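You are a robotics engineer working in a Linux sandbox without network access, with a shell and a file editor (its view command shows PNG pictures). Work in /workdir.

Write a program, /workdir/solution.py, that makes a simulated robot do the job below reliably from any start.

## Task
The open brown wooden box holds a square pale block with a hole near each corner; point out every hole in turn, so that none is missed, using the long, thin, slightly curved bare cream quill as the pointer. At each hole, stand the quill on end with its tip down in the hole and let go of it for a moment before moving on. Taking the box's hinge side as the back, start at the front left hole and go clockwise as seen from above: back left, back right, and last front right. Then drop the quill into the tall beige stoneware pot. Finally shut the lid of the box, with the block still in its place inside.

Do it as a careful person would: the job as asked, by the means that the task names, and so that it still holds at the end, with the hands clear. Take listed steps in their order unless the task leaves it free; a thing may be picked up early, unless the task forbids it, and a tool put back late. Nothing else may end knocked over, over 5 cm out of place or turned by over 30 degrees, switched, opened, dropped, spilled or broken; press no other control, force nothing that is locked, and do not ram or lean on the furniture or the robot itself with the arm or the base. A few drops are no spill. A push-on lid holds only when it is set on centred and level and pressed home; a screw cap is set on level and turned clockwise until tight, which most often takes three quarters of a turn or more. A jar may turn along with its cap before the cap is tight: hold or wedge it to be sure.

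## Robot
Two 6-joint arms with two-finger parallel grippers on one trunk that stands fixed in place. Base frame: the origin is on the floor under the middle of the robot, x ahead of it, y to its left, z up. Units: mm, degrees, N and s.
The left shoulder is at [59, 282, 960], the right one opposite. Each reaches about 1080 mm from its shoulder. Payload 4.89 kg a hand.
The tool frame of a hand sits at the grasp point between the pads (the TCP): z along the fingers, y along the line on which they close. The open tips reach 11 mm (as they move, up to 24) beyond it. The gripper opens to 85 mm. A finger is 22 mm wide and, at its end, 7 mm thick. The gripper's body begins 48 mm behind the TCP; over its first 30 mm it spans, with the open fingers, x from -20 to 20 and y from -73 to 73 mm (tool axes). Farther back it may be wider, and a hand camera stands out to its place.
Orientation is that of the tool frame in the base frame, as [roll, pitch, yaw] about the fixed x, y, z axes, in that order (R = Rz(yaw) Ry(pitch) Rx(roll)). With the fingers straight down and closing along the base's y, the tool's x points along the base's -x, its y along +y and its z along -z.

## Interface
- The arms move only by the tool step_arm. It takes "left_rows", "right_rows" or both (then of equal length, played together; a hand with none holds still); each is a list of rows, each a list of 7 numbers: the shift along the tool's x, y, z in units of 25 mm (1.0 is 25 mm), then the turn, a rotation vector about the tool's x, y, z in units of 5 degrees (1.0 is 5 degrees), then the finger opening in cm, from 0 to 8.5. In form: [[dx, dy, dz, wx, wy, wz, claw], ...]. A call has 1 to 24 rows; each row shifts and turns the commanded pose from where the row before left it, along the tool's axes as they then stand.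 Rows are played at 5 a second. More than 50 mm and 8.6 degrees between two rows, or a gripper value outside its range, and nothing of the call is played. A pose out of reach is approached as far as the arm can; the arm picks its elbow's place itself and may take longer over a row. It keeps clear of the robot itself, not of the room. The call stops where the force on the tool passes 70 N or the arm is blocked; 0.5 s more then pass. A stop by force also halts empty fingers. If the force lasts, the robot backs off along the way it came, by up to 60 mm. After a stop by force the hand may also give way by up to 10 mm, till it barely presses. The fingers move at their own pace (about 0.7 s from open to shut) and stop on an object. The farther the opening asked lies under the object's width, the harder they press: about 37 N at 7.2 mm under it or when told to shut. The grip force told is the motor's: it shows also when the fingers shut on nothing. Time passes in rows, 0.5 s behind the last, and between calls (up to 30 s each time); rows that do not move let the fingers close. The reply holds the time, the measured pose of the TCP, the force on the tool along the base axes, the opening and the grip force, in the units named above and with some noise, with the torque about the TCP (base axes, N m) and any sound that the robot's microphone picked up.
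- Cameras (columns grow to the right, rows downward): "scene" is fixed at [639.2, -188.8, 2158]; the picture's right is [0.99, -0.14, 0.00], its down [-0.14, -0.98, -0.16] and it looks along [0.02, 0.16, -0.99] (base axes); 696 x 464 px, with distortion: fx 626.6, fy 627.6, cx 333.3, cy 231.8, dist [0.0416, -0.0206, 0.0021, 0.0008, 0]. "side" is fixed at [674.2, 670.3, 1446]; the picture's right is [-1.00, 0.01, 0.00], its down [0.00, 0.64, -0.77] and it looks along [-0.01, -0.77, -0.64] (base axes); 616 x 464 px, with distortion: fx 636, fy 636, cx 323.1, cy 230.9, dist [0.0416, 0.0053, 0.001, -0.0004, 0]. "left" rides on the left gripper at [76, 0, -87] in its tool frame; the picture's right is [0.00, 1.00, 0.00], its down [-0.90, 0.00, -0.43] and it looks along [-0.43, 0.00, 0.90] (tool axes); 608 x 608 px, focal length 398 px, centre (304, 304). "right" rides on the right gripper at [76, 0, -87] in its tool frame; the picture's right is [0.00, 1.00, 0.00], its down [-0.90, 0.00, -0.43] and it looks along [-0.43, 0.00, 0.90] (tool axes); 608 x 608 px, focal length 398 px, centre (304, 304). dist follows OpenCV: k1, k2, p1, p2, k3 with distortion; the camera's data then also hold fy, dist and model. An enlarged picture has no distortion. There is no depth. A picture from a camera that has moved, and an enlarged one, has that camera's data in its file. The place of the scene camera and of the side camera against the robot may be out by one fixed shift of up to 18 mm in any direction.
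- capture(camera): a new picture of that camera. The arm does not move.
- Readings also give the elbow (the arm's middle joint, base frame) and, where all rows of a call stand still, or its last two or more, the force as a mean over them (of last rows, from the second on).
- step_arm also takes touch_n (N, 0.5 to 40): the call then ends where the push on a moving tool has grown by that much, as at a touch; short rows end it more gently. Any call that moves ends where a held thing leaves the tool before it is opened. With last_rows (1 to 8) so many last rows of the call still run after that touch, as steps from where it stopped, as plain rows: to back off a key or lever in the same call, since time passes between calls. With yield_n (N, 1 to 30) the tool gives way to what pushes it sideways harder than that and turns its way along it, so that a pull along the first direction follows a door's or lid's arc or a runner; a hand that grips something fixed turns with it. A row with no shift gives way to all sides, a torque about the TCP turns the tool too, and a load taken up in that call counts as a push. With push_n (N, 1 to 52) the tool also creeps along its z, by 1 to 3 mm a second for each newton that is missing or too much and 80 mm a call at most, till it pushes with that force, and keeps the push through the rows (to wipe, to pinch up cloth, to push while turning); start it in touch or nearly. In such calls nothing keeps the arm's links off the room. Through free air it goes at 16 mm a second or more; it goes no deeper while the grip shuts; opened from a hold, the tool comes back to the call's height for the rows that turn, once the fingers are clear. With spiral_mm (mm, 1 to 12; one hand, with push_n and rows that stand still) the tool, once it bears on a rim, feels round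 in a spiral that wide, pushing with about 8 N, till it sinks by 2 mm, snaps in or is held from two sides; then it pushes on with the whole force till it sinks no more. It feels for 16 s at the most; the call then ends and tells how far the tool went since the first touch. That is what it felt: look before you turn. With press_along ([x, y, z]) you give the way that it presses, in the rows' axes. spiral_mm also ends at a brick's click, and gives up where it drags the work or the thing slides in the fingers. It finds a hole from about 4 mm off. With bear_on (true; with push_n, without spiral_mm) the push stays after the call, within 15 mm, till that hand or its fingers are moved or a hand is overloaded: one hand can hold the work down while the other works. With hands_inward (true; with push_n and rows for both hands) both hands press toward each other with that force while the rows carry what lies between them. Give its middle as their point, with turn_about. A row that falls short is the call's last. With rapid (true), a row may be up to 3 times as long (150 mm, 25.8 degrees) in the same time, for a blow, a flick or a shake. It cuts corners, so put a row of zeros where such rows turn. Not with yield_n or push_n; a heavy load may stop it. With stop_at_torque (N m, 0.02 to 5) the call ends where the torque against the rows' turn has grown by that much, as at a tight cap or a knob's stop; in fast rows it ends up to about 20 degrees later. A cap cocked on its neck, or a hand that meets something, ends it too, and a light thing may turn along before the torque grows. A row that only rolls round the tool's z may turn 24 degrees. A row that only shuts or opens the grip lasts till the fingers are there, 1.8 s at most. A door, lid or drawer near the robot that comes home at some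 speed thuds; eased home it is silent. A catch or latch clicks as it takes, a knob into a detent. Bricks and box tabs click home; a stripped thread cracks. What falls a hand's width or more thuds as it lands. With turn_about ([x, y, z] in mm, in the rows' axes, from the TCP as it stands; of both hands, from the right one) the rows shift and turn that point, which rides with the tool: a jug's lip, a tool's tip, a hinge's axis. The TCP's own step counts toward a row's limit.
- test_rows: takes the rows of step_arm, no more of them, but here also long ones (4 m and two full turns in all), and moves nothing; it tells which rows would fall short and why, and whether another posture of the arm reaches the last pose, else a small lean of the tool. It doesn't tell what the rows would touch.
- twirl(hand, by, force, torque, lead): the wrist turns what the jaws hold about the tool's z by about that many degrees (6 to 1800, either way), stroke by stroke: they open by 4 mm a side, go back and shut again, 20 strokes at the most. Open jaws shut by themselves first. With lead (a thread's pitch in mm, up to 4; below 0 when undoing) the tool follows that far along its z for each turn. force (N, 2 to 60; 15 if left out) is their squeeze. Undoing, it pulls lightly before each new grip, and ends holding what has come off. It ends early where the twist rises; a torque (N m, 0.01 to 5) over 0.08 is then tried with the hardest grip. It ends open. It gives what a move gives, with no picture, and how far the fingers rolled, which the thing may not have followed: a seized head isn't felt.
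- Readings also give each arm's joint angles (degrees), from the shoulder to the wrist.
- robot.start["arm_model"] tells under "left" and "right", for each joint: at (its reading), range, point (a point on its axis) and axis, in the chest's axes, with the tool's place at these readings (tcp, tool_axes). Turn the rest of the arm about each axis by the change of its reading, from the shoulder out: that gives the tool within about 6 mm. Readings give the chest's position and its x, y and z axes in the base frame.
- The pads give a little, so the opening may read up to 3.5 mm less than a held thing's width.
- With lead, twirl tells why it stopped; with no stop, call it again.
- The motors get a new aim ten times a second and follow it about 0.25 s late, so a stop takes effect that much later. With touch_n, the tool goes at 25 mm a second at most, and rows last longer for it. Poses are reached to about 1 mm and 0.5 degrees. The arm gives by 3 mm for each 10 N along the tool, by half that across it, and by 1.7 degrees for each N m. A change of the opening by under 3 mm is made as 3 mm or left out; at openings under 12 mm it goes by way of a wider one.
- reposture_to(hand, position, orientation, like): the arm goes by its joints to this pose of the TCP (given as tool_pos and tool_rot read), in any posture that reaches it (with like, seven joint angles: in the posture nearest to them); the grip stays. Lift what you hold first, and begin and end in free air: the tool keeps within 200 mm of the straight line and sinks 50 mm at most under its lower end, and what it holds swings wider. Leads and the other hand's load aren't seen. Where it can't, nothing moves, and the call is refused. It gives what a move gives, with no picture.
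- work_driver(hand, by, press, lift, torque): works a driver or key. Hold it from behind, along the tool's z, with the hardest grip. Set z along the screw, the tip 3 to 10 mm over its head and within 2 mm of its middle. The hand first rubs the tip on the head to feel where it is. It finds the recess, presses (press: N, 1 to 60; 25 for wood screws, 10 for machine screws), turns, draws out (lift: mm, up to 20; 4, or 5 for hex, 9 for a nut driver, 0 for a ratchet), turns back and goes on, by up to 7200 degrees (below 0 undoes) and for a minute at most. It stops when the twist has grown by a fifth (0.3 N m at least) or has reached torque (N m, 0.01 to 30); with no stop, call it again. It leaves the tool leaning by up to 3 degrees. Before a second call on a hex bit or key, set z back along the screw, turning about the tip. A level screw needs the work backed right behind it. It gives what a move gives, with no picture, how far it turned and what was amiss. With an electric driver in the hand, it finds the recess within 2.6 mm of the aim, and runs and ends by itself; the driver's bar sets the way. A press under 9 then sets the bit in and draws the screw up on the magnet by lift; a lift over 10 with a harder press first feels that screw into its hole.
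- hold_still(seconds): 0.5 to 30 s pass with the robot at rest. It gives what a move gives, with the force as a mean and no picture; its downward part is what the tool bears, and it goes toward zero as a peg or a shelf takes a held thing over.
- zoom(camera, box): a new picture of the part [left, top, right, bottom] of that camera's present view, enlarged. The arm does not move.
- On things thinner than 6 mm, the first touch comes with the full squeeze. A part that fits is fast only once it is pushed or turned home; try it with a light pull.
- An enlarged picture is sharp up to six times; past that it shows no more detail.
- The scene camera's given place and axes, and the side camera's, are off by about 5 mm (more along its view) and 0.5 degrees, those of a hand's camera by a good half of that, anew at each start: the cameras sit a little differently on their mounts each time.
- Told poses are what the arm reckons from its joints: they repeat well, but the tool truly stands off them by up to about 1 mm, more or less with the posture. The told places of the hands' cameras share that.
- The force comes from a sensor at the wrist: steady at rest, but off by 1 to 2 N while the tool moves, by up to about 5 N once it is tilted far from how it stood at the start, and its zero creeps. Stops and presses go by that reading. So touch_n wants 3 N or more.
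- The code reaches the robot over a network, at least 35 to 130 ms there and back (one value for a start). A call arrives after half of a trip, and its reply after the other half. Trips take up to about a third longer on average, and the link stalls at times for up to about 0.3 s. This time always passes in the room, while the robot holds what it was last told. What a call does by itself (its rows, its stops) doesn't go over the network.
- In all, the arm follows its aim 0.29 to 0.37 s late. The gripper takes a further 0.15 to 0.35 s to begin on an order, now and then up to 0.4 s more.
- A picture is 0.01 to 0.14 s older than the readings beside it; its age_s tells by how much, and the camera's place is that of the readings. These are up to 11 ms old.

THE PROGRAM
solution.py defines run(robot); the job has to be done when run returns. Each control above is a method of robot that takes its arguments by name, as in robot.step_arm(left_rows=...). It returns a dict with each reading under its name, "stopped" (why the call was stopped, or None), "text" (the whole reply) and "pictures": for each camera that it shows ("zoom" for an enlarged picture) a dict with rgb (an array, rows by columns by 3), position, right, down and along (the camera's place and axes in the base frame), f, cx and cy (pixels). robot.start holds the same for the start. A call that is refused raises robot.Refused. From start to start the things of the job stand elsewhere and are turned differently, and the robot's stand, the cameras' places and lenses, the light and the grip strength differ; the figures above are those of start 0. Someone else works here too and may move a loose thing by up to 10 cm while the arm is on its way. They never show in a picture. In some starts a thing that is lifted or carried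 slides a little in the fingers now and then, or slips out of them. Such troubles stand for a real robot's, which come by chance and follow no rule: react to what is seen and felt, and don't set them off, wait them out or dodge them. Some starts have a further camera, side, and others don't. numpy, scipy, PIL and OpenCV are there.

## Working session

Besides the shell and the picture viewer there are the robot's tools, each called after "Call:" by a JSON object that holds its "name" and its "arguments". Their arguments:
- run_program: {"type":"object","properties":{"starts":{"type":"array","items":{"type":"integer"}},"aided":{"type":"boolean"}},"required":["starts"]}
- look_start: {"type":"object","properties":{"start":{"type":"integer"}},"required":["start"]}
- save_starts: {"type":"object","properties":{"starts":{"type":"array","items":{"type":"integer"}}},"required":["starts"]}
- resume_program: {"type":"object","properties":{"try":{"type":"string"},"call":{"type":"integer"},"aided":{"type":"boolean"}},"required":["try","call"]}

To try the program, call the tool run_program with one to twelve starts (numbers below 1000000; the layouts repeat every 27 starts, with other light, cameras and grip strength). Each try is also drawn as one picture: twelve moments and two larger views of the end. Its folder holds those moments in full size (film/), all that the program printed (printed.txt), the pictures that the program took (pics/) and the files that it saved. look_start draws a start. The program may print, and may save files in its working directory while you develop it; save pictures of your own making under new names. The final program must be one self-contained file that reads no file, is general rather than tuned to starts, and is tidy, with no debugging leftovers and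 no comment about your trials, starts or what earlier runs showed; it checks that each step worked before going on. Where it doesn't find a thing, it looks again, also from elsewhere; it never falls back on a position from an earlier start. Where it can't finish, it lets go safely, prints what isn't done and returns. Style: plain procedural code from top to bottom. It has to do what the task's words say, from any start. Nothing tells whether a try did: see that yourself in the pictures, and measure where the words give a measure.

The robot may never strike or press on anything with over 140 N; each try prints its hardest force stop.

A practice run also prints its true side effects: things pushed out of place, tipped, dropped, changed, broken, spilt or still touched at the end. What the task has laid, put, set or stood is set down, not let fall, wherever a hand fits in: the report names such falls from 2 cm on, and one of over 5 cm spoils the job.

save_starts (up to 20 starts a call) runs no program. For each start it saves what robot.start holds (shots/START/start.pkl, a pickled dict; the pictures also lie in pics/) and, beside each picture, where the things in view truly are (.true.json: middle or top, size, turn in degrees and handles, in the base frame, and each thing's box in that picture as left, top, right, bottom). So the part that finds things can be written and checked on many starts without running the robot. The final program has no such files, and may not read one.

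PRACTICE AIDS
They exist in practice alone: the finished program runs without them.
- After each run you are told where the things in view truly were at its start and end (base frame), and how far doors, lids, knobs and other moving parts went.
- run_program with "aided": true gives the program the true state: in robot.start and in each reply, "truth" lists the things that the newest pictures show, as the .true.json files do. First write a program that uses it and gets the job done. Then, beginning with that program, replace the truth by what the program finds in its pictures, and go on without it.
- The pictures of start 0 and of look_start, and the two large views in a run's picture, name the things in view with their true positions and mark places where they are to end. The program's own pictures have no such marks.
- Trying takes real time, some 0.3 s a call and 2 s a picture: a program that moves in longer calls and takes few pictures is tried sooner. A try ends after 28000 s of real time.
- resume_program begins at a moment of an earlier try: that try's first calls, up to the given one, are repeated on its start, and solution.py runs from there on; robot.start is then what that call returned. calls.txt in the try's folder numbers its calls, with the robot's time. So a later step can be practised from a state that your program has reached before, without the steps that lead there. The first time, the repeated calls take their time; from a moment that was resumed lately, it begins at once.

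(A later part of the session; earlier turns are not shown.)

```bash
cd /workdir && python3 dev/stands.py runs/079_start60051 runs/079_start60052 runs/079_start60053 runs/079_start70001 && cp /tmp/m.png /tmp/m1.png && python3 dev/stands.py runs/079_start70004 runs/079_start70007 runs/079_start70010 runs/079_start70013 && cp /tmp/m.png /tmp/m2.png && python3 dev/stands.py runs/079_start70019 runs/079_start70022 runs/079_start70025 && cp /tmp/m.png /tmp/m3.png; ls runs/079_start70016 runs/079_start70016/film runs/079_start70016/pics; cat runs/079_start70016/printed.txt; cat runs/079_start70016/calls.txt
```

```text
[4, 4, 4, 4]
[4, 4, 4, 4]
[4, 4, 4]
runs/079_start70016:
calls.txt
film
film.png
pics
printed.txt
solution.py

runs/079_start70016/film:
00_0s.png
01_21s.png
02_43s.png
03_63s.png
04_87s.png
05_109s.png
06_140s.png
07_169s.png
08_206s.png
09_250s.png
10_297s.png
11_349s.png

runs/079_start70016/pics:
000_left.json
000_left.png
000_right.json
000_right.png
000_scene.json
000_scene.png
000_side.json
000_side.png
002_left.json
002_left.png
004_zoom.json
004_zoom.png
007_zoom.json
007_zoom.png
008_left.json
008_left.png
010_zoom.json
010_zoom.png
011_left.json
011_left.png
015_zoom.json
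015_zoom.png
016_left.json
016_left.png
019_zoom.json
019_zoom.png
020_right.json
020_right.png
022_zoom.json
022_zoom.png
023_right.json
023_right.png
029_zoom.json
029_zoom.png
030_right.json
030_right.png
039_zoom.json
039_zoom.png
042_zoom.json
042_zoom.png
047_zoom.json
047_zoom.png
049_zoom.json
049_zoom.png
056_left.json
056_left.png
059_left.json
059_left.png
061_left.json
061_left.png
062_zoom.json
062_zoom.png
067_zoom.json
067_zoom.png
069_zoom.json
069_zoom.png
084_left.json
084_left.png
085_zoom.json
085_zoom.png
086_zoom.json
086_zoom.png
088_left.json
088_left.png
091_right.json
091_right.png
092_zoom.json
092_zoom.png
093_zoom.json
093_zoom.png
094_zoom.json
094_zoom.png
096_zoom.json
096_zoom.png
099_zoom.json
099_zoom.png
101_zoom.json
101_zoom.png
104_zoom.json
104_zoom.png
106_right.json
106_right.png
107_zoom.json
107_zoom.png
108_zoom.json
108_zoom.png
112_left.json
112_left.png
113_zoom.json
113_zoom.png
114_zoom.json
114_zoom.png
115_zoom.json
115_zoom.png
116_zoom.json
116_zoom.png
118_left.json
118_left.png
119_zoom.json
119_zoom.png
120_zoom.json
120_zoom.png
123_right.json
123_right.png
124_zoom.json
124_zoom.png
126_right.json
126_right.png
127_zoom.json
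127_zoom.png
131_left.json
131_left.png
132_zoom.json
132_zoom.png
133_zoom.json
133_zoom.png
134_zoom.json
134_zoom.png
136_left.json
136_left.png
137_zoom.json
137_zoom.png
138_zoom.json
138_zoom.png
140_left.json
140_left.png
141_zoom.json
141_zoom.png
144_right.json
144_right.png
145_zoom.json
145_zoom.png
146_zoom.json
146_zoom.png
147_zoom.json
147_zoom.png
149_zoom.json
149_zoom.png
151_zoom.json
151_zoom.png
154_zoom.json
154_zoom.png
156_zoom.json
156_zoom.png
158_right.json
158_right.png
159_zoom.json
159_zoom.png
160_zoom.json
160_zoom.png
161_zoom.json
161_zoom.png
165_left.json
165_left.png
166_zoom.json
166_zoom.png
167_zoom.json
167_zoom.png
169_left.json
169_left.png
170_zoom.json
170_zoom.png
171_zoom.json
171_zoom.png
172_zoom.json
172_zoom.png
174_right.json
174_right.png
177_right.json
177_right.png
178_zoom.json
178_zoom.png
181_left.json
181_left.png
182_zoom.json
182_zoom.png
183_zoom.json
183_zoom.png
184_zoom.json
184_zoom.png
186_left.json
186_left.png
187_zoom.json
187_zoom.png
188_zoom.json
188_zoom.png
189_zoom.json
189_zoom.png
192_left.json
192_left.png
193_zoom.json
193_zoom.png
195_right.json
195_right.png
196_zoom.json
196_zoom.png
197_zoom.json
197_zoom.png
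199_zoom.json
199_zoom.png
201_zoom.json
201_zoom.png
204_zoom.json
204_zoom.png
206_zoom.json
206_zoom.png
208_right.json
208_right.png
209_zoom.json
209_zoom.png
210_zoom.json
210_zoom.png
211_zoom.json
211_zoom.png
215_left.json
215_left.png
216_zoom.json
216_zoom.png
217_zoom.json
217_zoom.png
218_zoom.json
218_zoom.png
219_zoom.json
219_zoom.png
221_left.json
221_left.png
222_zoom.json
222_zoom.png
223_zoom.json
223_zoom.png
225_right.json
225_right.png
227_right.json
227_right.png
228_zoom.json
228_zoom.png
232_left.json
232_left.png
233_zoom.json
233_zoom.png
234_zoom.json
234_zoom.png
235_zoom.json
235_zoom.png
Trouble: the quill has left the fingers
Trouble: the quill isn't found
Trouble: the quill isn't found
Trouble: the quill isn't found
Not done (the quill isn't found): pointing out the front left hole, pointing out the back left hole, pointing out the back right hole, pointing out the front right hole, dropping the quill into the pot, shutting the lid.
1 5.0 s step_arm
2 5.1 s capture
3 6.8 s zoom
4 11.1 s step_arm
5 11.2 s zoom
6 11.4 s capture
7 14.6 s step_arm
8 14.7 s zoom
9 14.9 s capture
10 20.6 s step_arm
11 23.4 s step_arm
12 23.5 s zoom
13 23.7 s capture
14 28.3 s step_arm
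15 28.4 s zoom
16 28.7 s capture
17 31.3 s step_arm
18 31.4 s zoom
19 31.6 s capture
20 37.4 s step_arm
21 43.0 s step_arm
22 45.6 s step_arm
23 45.7 s zoom
24 46.0 s capture
25 50.0 s step_arm
26 55.6 s step_arm
27 57.0 s step_arm
28 62.6 s step_arm
29 65.0 s step_arm
30 65.1 s zoom
31 70.1 s step_arm
32 70.2 s zoom
33 72.7 s step_arm
34 75.1 s step_arm
35 79.5 s step_arm
36 79.5 s zoom
37 84.2 s step_arm
38 84.3 s zoom
39 87.1 s step_arm
40 92.7 s step_arm
41 93.7 s step_arm
42 96.9 s step_arm
43 97.0 s capture
44 101.9 s step_arm
45 102.0 s capture
46 106.9 s step_arm
47 107.0 s capture
48 108.6 s zoom
49 111.3 s step_arm
50 116.7 s step_arm
51 116.8 s zoom
52 118.5 s step_arm
53 118.6 s zoom
54 120.1 s step_arm
55 122.3 s step_arm
56 123.3 s step_arm
57 125.9 s step_arm
58 127.5 s step_arm
59 129.6 s step_arm
60 131.0 s step_arm
61 132.6 s step_arm
62 134.6 s step_arm
63 137.6 s step_arm
64 140.1 s step_arm
65 140.2 s capture
66 141.5 s zoom
67 141.7 s zoom
68 145.6 s step_arm
69 145.7 s capture
70 151.0 s step_arm
71 151.1 s capture
72 152.3 s zoom
73 152.5 s zoom
74 152.8 s zoom
75 156.7 s step_arm
76 156.8 s zoom
77 160.2 s step_arm
78 160.3 s zoom
79 163.2 s step_arm
80 163.3 s zoom
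81 169.0 s step_arm
82 169.1 s zoom
83 174.0 s step_arm
84 174.1 s capture
85 175.1 s zoom
86 175.3 s zoom
87 181.0 s step_arm
88 182.2 s step_arm
89 182.3 s capture
90 183.5 s zoom
91 183.7 s zoom
92 183.9 s zoom
93 184.1 s zoom
94 187.8 s step_arm
95 187.9 s capture
96 188.9 s zoom
97 189.2 s zoom
98 193.1 s step_arm
99 193.2 s capture
100 194.3 s zoom
101 196.9 s step_arm
102 197.1 s capture
103 198.3 s zoom
104 202.9 s step_arm
105 205.6 s step_arm
106 205.7 s capture
107 206.9 s zoom
108 207.1 s zoom
109 207.3 s zoom
110 208.9 s step_arm
111 209.0 s capture
112 210.2 s zoom
113 210.4 s zoom
114 214.2 s step_arm
115 214.4 s capture
116 215.5 s zoom
117 220.0 s step_arm
118 220.1 s capture
119 221.4 s zoom
120 221.6 s zoom
121 221.9 s zoom
122 225.5 s step_arm
123 225.7 s zoom
124 229.1 s step_arm
125 229.3 s zoom
126 232.1 s step_arm
127 232.2 s zoom
128 237.3 s step_arm
129 237.4 s zoom
130 242.4 s step_arm
131 242.5 s capture
132 243.6 s zoom
133 243.8 s zoom
134 244.0 s zoom
135 249.8 s step_arm
136 250.9 s step_arm
137 251.1 s capture
138 252.2 s zoom
139 252.4 s zoom
140 256.1 s step_arm
141 256.2 s capture
142 257.1 s zoom
143 257.4 s zoom
144 257.7 s zoom
145 261.5 s step_arm
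146 261.6 s capture
147 265.1 s step_arm
148 265.2 s capture
149 266.4 s zoom
150 271.1 s step_arm
151 273.7 s step_arm
152 273.9 s capture
153 275.0 s zoom
154 275.2 s zoom
155 275.4 s zoom
156 276.9 s step_arm
157 277.0 s capture
158 278.2 s zoom
159 278.4 s zoom
160 278.6 s zoom
161 282.4 s step_arm
162 282.6 s capture
163 283.6 s zoom
164 288.3 s step_arm
165 288.4 s capture
166 289.6 s zoom
167 289.8 s zoom
168 293.7 s step_arm
169 293.8 s zoom
170 297.3 s step_arm
171 297.4 s zoom
172 300.2 s step_arm
173 300.3 s zoom
174 305.4 s step_arm
175 305.5 s zoom
176 310.4 s step_arm
177 310.5 s capture
178 311.5 s zoom
179 311.7 s zoom
180 311.9 s zoom
181 317.6 s step_arm
182 318.8 s step_arm
183 318.9 s capture
184 320.0 s zoom
185 320.2 s zoom
186 320.4 s zoom
187 320.6 s zoom
188 324.2 s step_arm
189 324.4 s capture
190 325.5 s zoom
191 325.8 s zoom
192 329.7 s step_arm
193 329.8 s capture
194 333.3 s step_arm
195 333.4 s capture
196 334.5 s zoom
197 339.2 s step_arm
198 341.8 s step_arm
199 341.9 s capture
200 343.1 s zoom
201 343.3 s zoom
202 343.5 s zoom
203 348.2 s step_arm
204 349.4 s step_arm
```

View /tmp/m1.png

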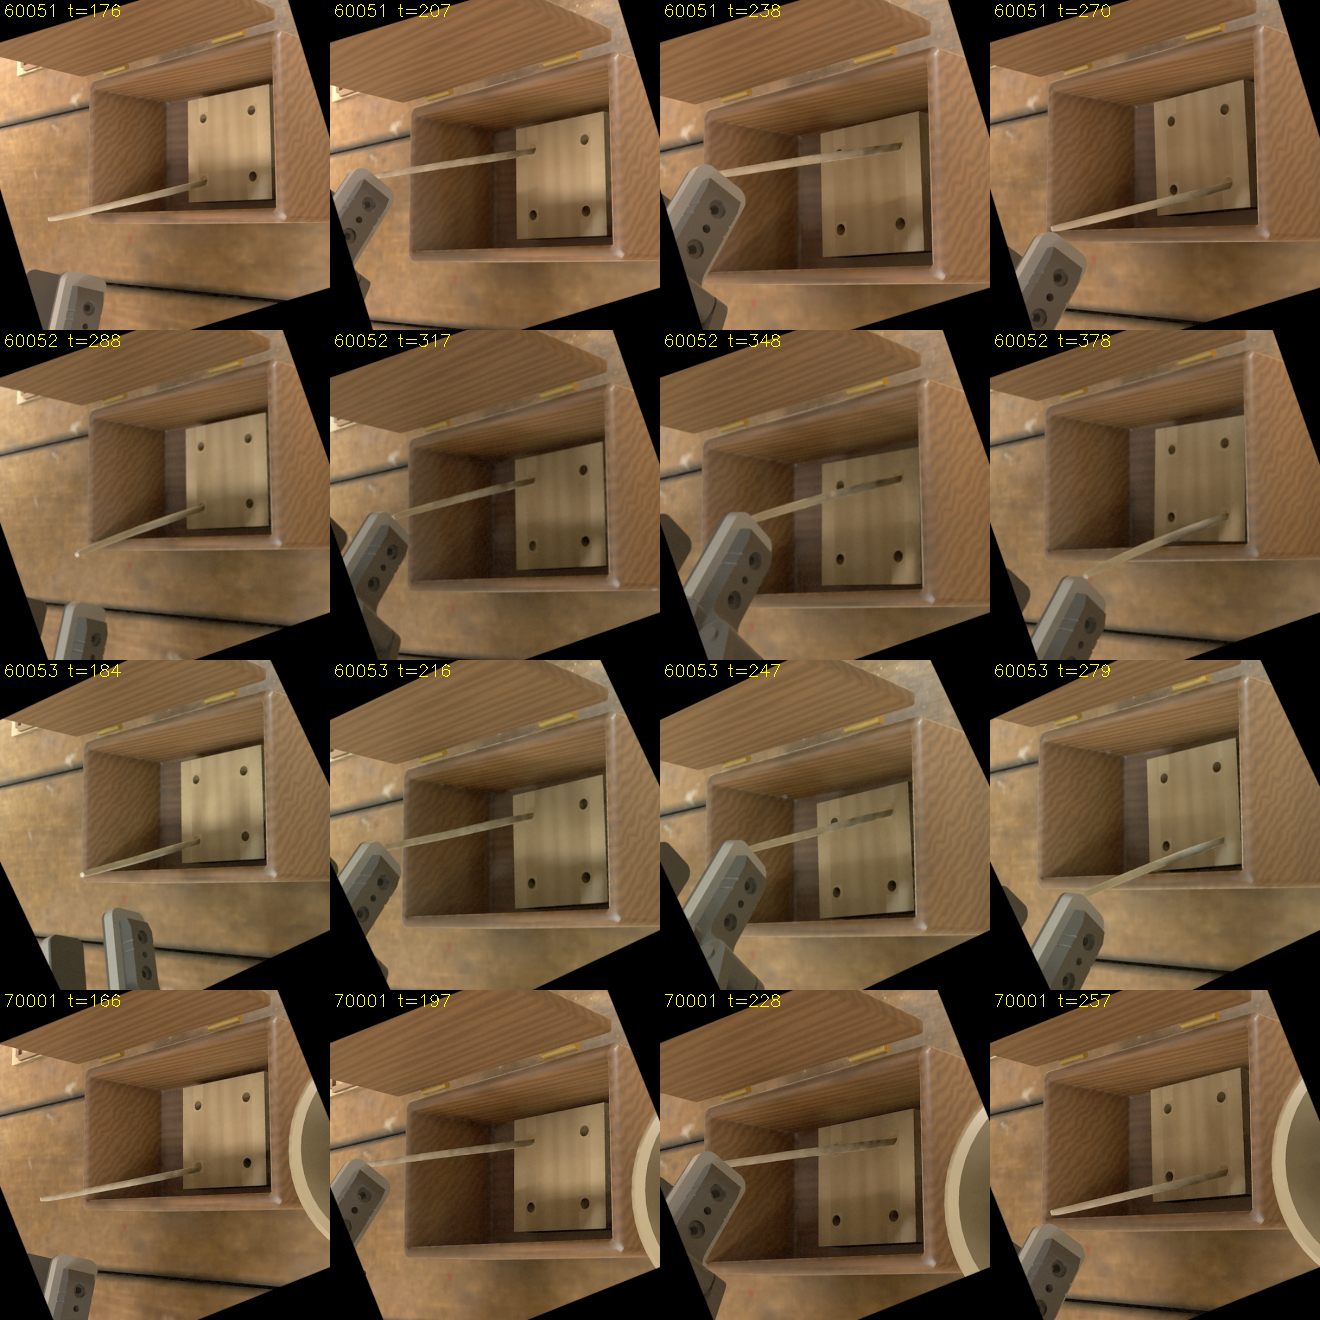

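View /tmp/m2.png

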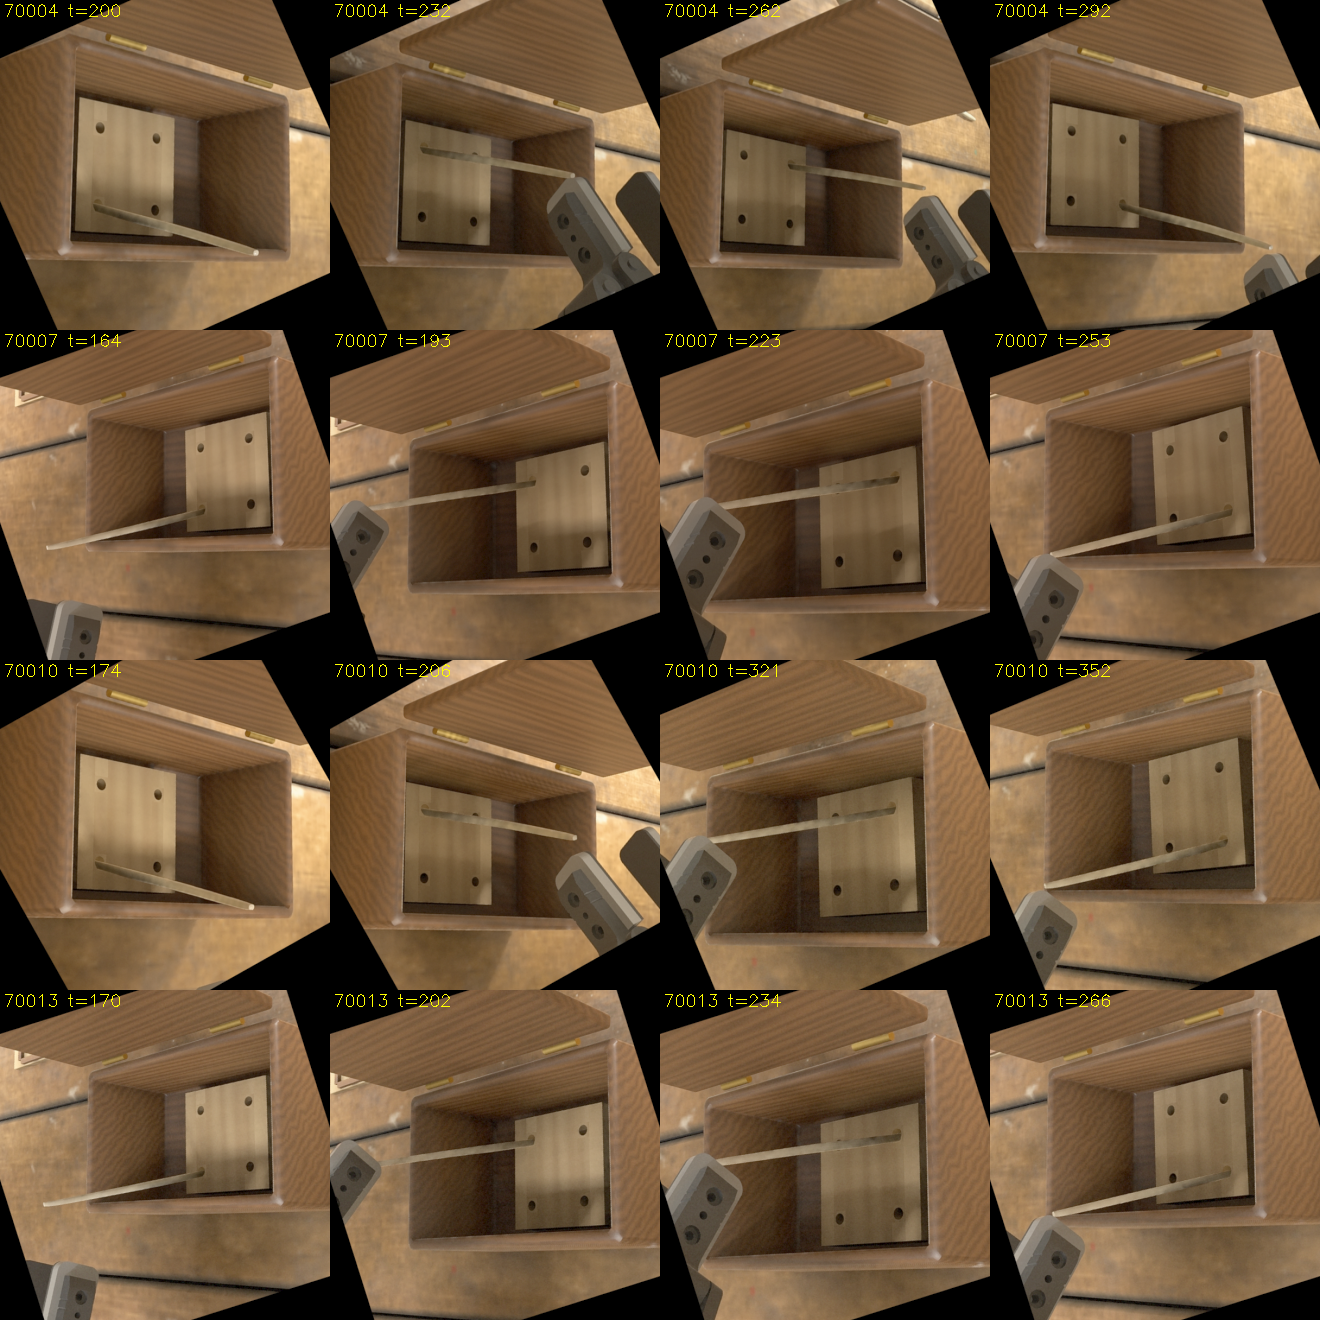

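View /tmp/m3.png

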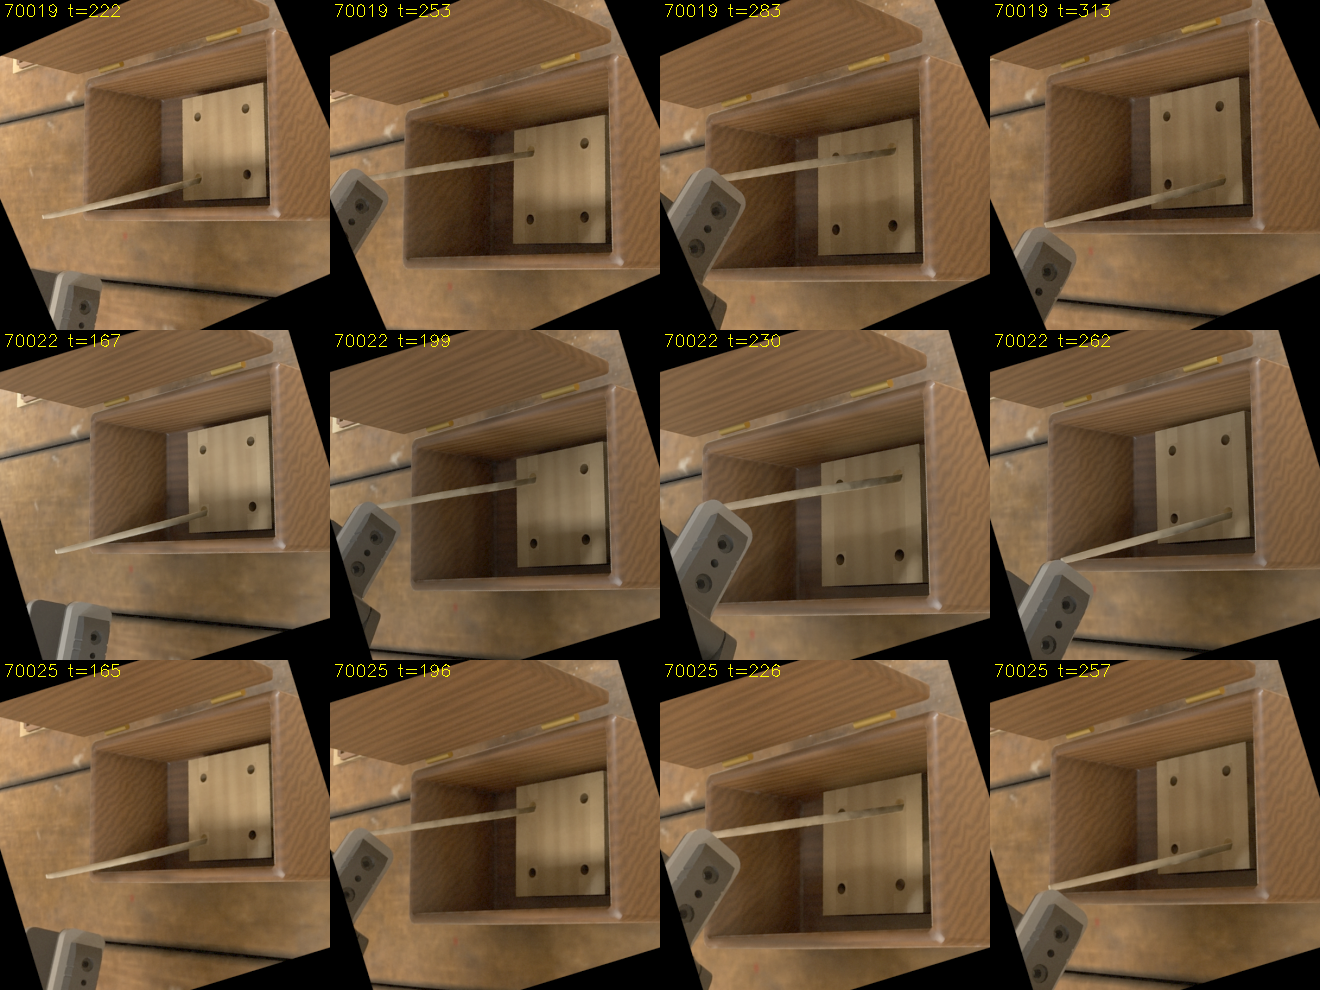

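View /workdir/runs/079_start70016/film.png

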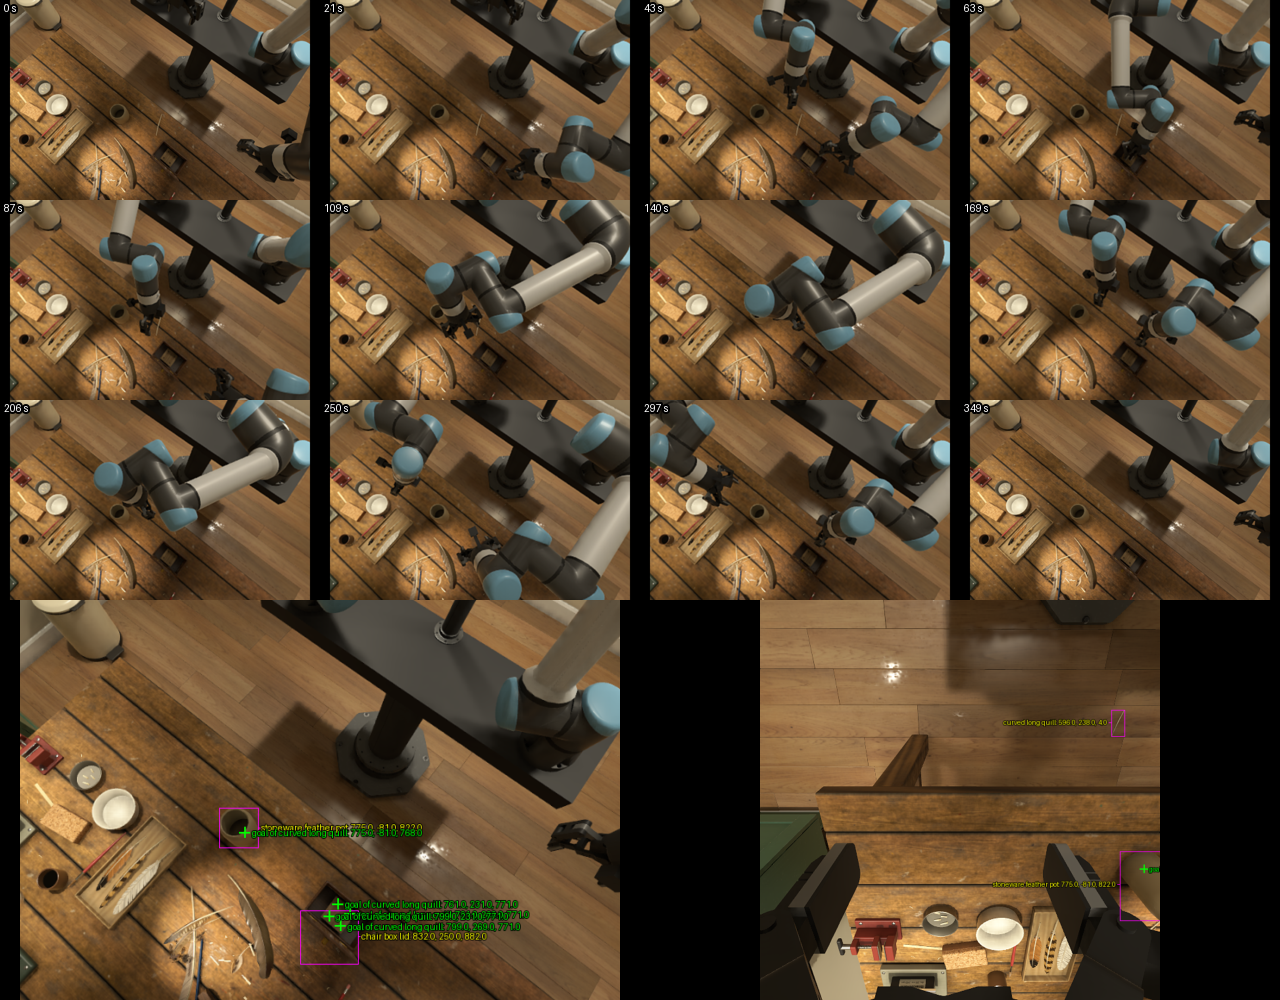

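```bash
cd /workdir && cat dev/mont.py; P=runs/079_start70016/pics; python3 dev/mont.py 4 400 1 $P/047_zoom.png $P/049_zoom.png $P/056_left.png $P/059_left.png $P/061_left.png $P/062_zoom.png $P/067_zoom.png $P/069_zoom.png $P/084_left.png $P/085_zoom.png $P/088_left.png $P/091_right.png; grep -n '^def ' solution.py
```

```text
import sys,cv2,numpy as np
def mont(fs,out='/tmp/m.png',cols=3,size=608,gain=1.0):
    ims=[]
    for f in fs:
        im=cv2.imread(f) if isinstance(f,str) else f
        s=size/max(im.shape[:2]);im=cv2.resize(im,None,fx=s,fy=s,interpolation=cv2.INTER_AREA if s<1 else cv2.INTER_CUBIC)
        if gain!=1: im=(255*(im/255.)**(1/gain)).astype(np.uint8)
        c=np.zeros((size,size,3),np.uint8);c[:im.shape[0],:im.shape[1]]=im[:size,:size]
        if isinstance(f,str):cv2.putText(c,f[-34:],(4,14),0,.45,(0,255,255),1)
        ims.append(c)
    while len(ims)%cols:ims.append(np.zeros_like(ims[0]))
    cv2.imwrite(out,np.vstack([np.hstack(ims[i:i+cols]) for i in range(0,len(ims),cols)]))
if __name__=='__main__':
    mont(sys.argv[4:],cols=int(sys.argv[1]),size=int(sys.argv[2]),gain=float(sys.argv[3]))
69:def norm(v):
73:def unit(v):
78:def turn(vector):
82:def turn_between(a, b):
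87:def axes(z, x):
93:def place(frame, points):
97:def local(frame, points):
101:def compose(outer, inner):
105:def inverse(frame):
109:def shifted(frame, shift):
113:def quill_line(x):
118:def tangent(quill, station):
123:def level(heading):
127:def heading_of(direction):
131:def lid_frame(angle, box=None):
138:def read_arm(start, hand):
149:def skeleton(hand, joints):
166:def solve_arm(hand, pose):
192:def pose_of(hand):
197:def nearest_hands(point):
201:def joints_of(hand):
207:def hand_balls(opening):
219:def arm_balls(hand, joints, opening):
231:def quill_balls(quill):
235:def slab_distance(frame, low, high, points):
241:def room_distance(points):
261:def ball_gap(a, b):
265:def other_balls(hand):
269:def clearances(hand, joints, opening, others):
279:def is_free(hand, pose, opening, least, others=None):
287:def play(hand, poses, rest=1, **options):
316:def holds(hand):
321:def line(a, b, step=30.0):
327:def glide(hand, pose, step=30.0, **options):
331:def set_fingers(hand, opening):
344:def swing(hand, a, b):
364:def raised(hand, pose, height):
374:def route(hand, goal, by_home=False):
400:def travel(hand, goal):
418:def view_of(picture, camera):
431:def lens_frame(view, mount=None):
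437:def project(view, points, frame=None):
450:def sample(image, pixels):
455:def smoothed(view, point, grain):
461:def paleness(image):
467:def brightness(image):
471:def top_view(view, frame, half, step):
478:def footprint(view, height):
489:def moved(image, shift):
496:def compass(count):
501:def peaks(score, count, apart, least):
510:def look(camera):
515:def look_closely(camera, points, margin):
532:def viewing_pose(hand, eye, target, roll=0.0, others=None):
549:def begin(robot):
573:def round_openings(view, frame, half, radius, step):
590:def spot_block(view):
602:def spot_pot(view):
606:def sight_holes(view, doubt):
617:def move_block(block):
622:def adjust():
643:def follow_block(view, doubt=8, least=2):
654:def outline_merit(view, image, corners):
664:def measure_box(views, angles, quarters=(0,)):
690:def watching_pose(hand):
700:def close_pose(hand):
711:def take_sighting(hand, pose, weight):
724:def overviews(first=None):
736:def find_block():
749:def find_box():
774:def post_watcher(watcher):
784:def check_box(watcher):
800:def measure_lid(hand):
811:def follow_pot(view):
819:def pot_watching_pose(hand):
829:def find_pot():
851:def hidden(view, points):
863:def trace(view, quill, spread, with_ends=True, tone=paleness):
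929:def ties(station, point, doubts, directions=np.eye(3)):
933:def fit_quill(marks, guess):
950:def measure_quill(views, guess, spread, known, with_ends=True, tone=paleness):
961:def spot_quill(view, frame, half):
985:def reversed_quill(quill):
989:def lying_on(height):
993:def shape_error(seen, reverse=False):
1000:def identify_quill(view, guess):
1015:def pale_lines(view, point):
1023:def by_hinge(points, within):
1028:def spot_fallen(views, middle):
1053:def seated(number):
1060:def identify_fallen(views, guess, spread, known):
1073:def fallen_in(views, middle):
1082:def leaning_in_pot(views):
1096:def held_quill():
1100:def upright_pose(grasp, tip, heading):
1106:def hole_heading(hand, grasp, number):
1121:def pot_entry(hand, grasp):
1132:def suits(hand, grasp, goal):
1139:def lying_pose(quill, station, lean, swerve):
1152:def gets_down_to(hand, pose):
1157:def working_grip(quill, goal):
1167:def any_grip(quill, stations=(60, 80, 40, 100, 20, 110, 10)):
1176:def choose_grip(quill, goal):
1185:def quill_in(view, frame, half):
1194:def find_quill():
1211:def find_fallen(middle):
1224:def find_in_pot():
1245:def follow_quill(hand, quill, height, spread, with_end):
1253:def approach_quill(quill, goal):
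1273:def touch_down(hand, pose):
1279:def pinch(hand, grasp, way_back):
1291:def away_from_edge(hand, pose):
1302:def pick_lying(quill, goal):
1311:def fallen_grip(quill):
1332:def reach_for(quill, hand, pose):
1345:def pick_fallen(quill, hand, pose):
1352:def pick_out_of_pot(quill):
1370:def pushing_pose(angle, side, lean):
1377:def swing_lid(angle):
1396:def pressing_pose(x, y, spin):
1402:def drag_to_nook(hand, quill):
1421:def askew_in_box(quill):
1426:def nook_pose(quill):
1438:def pick_off_block(quill):
1470:def laying_pose(middle, heading):
1484:def regrips(quills, goal):
1492:def handy_place(hand, goal):
1514:def tip_in_box():
1518:def lift_out(hand):
1525:def lay_down(goal):
1536:def rescue(quill, goal):
1552:def standing_grips(quill, hands):
1569:def both_views(hand, points, margin):
1578:def slide_grasp(distance):
1583:def measure_grasp(hand, with_tip):
1607:def insert(hand, number):
1653:def let_go(hand, number):
1664:def measure_standing(hand):
1677:def draw_out(goal):
1711:def pick_up(goal):
1724:def fetch(goal):
1738:def point_out(number):
1747:def check_pot(hand):
1760:def drop_in_pot():
1792:def knob_pose(angle, lean, gap=0.0):
1798:def behind_lid(lean):
1804:def lid_is_shut(hand):
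1818:def shut_lid():
1864:def take_stock():
1881:def attempt(step, *arguments):
1896:def put_away():
1901:def withdraw():
1910:def run(robot):
```

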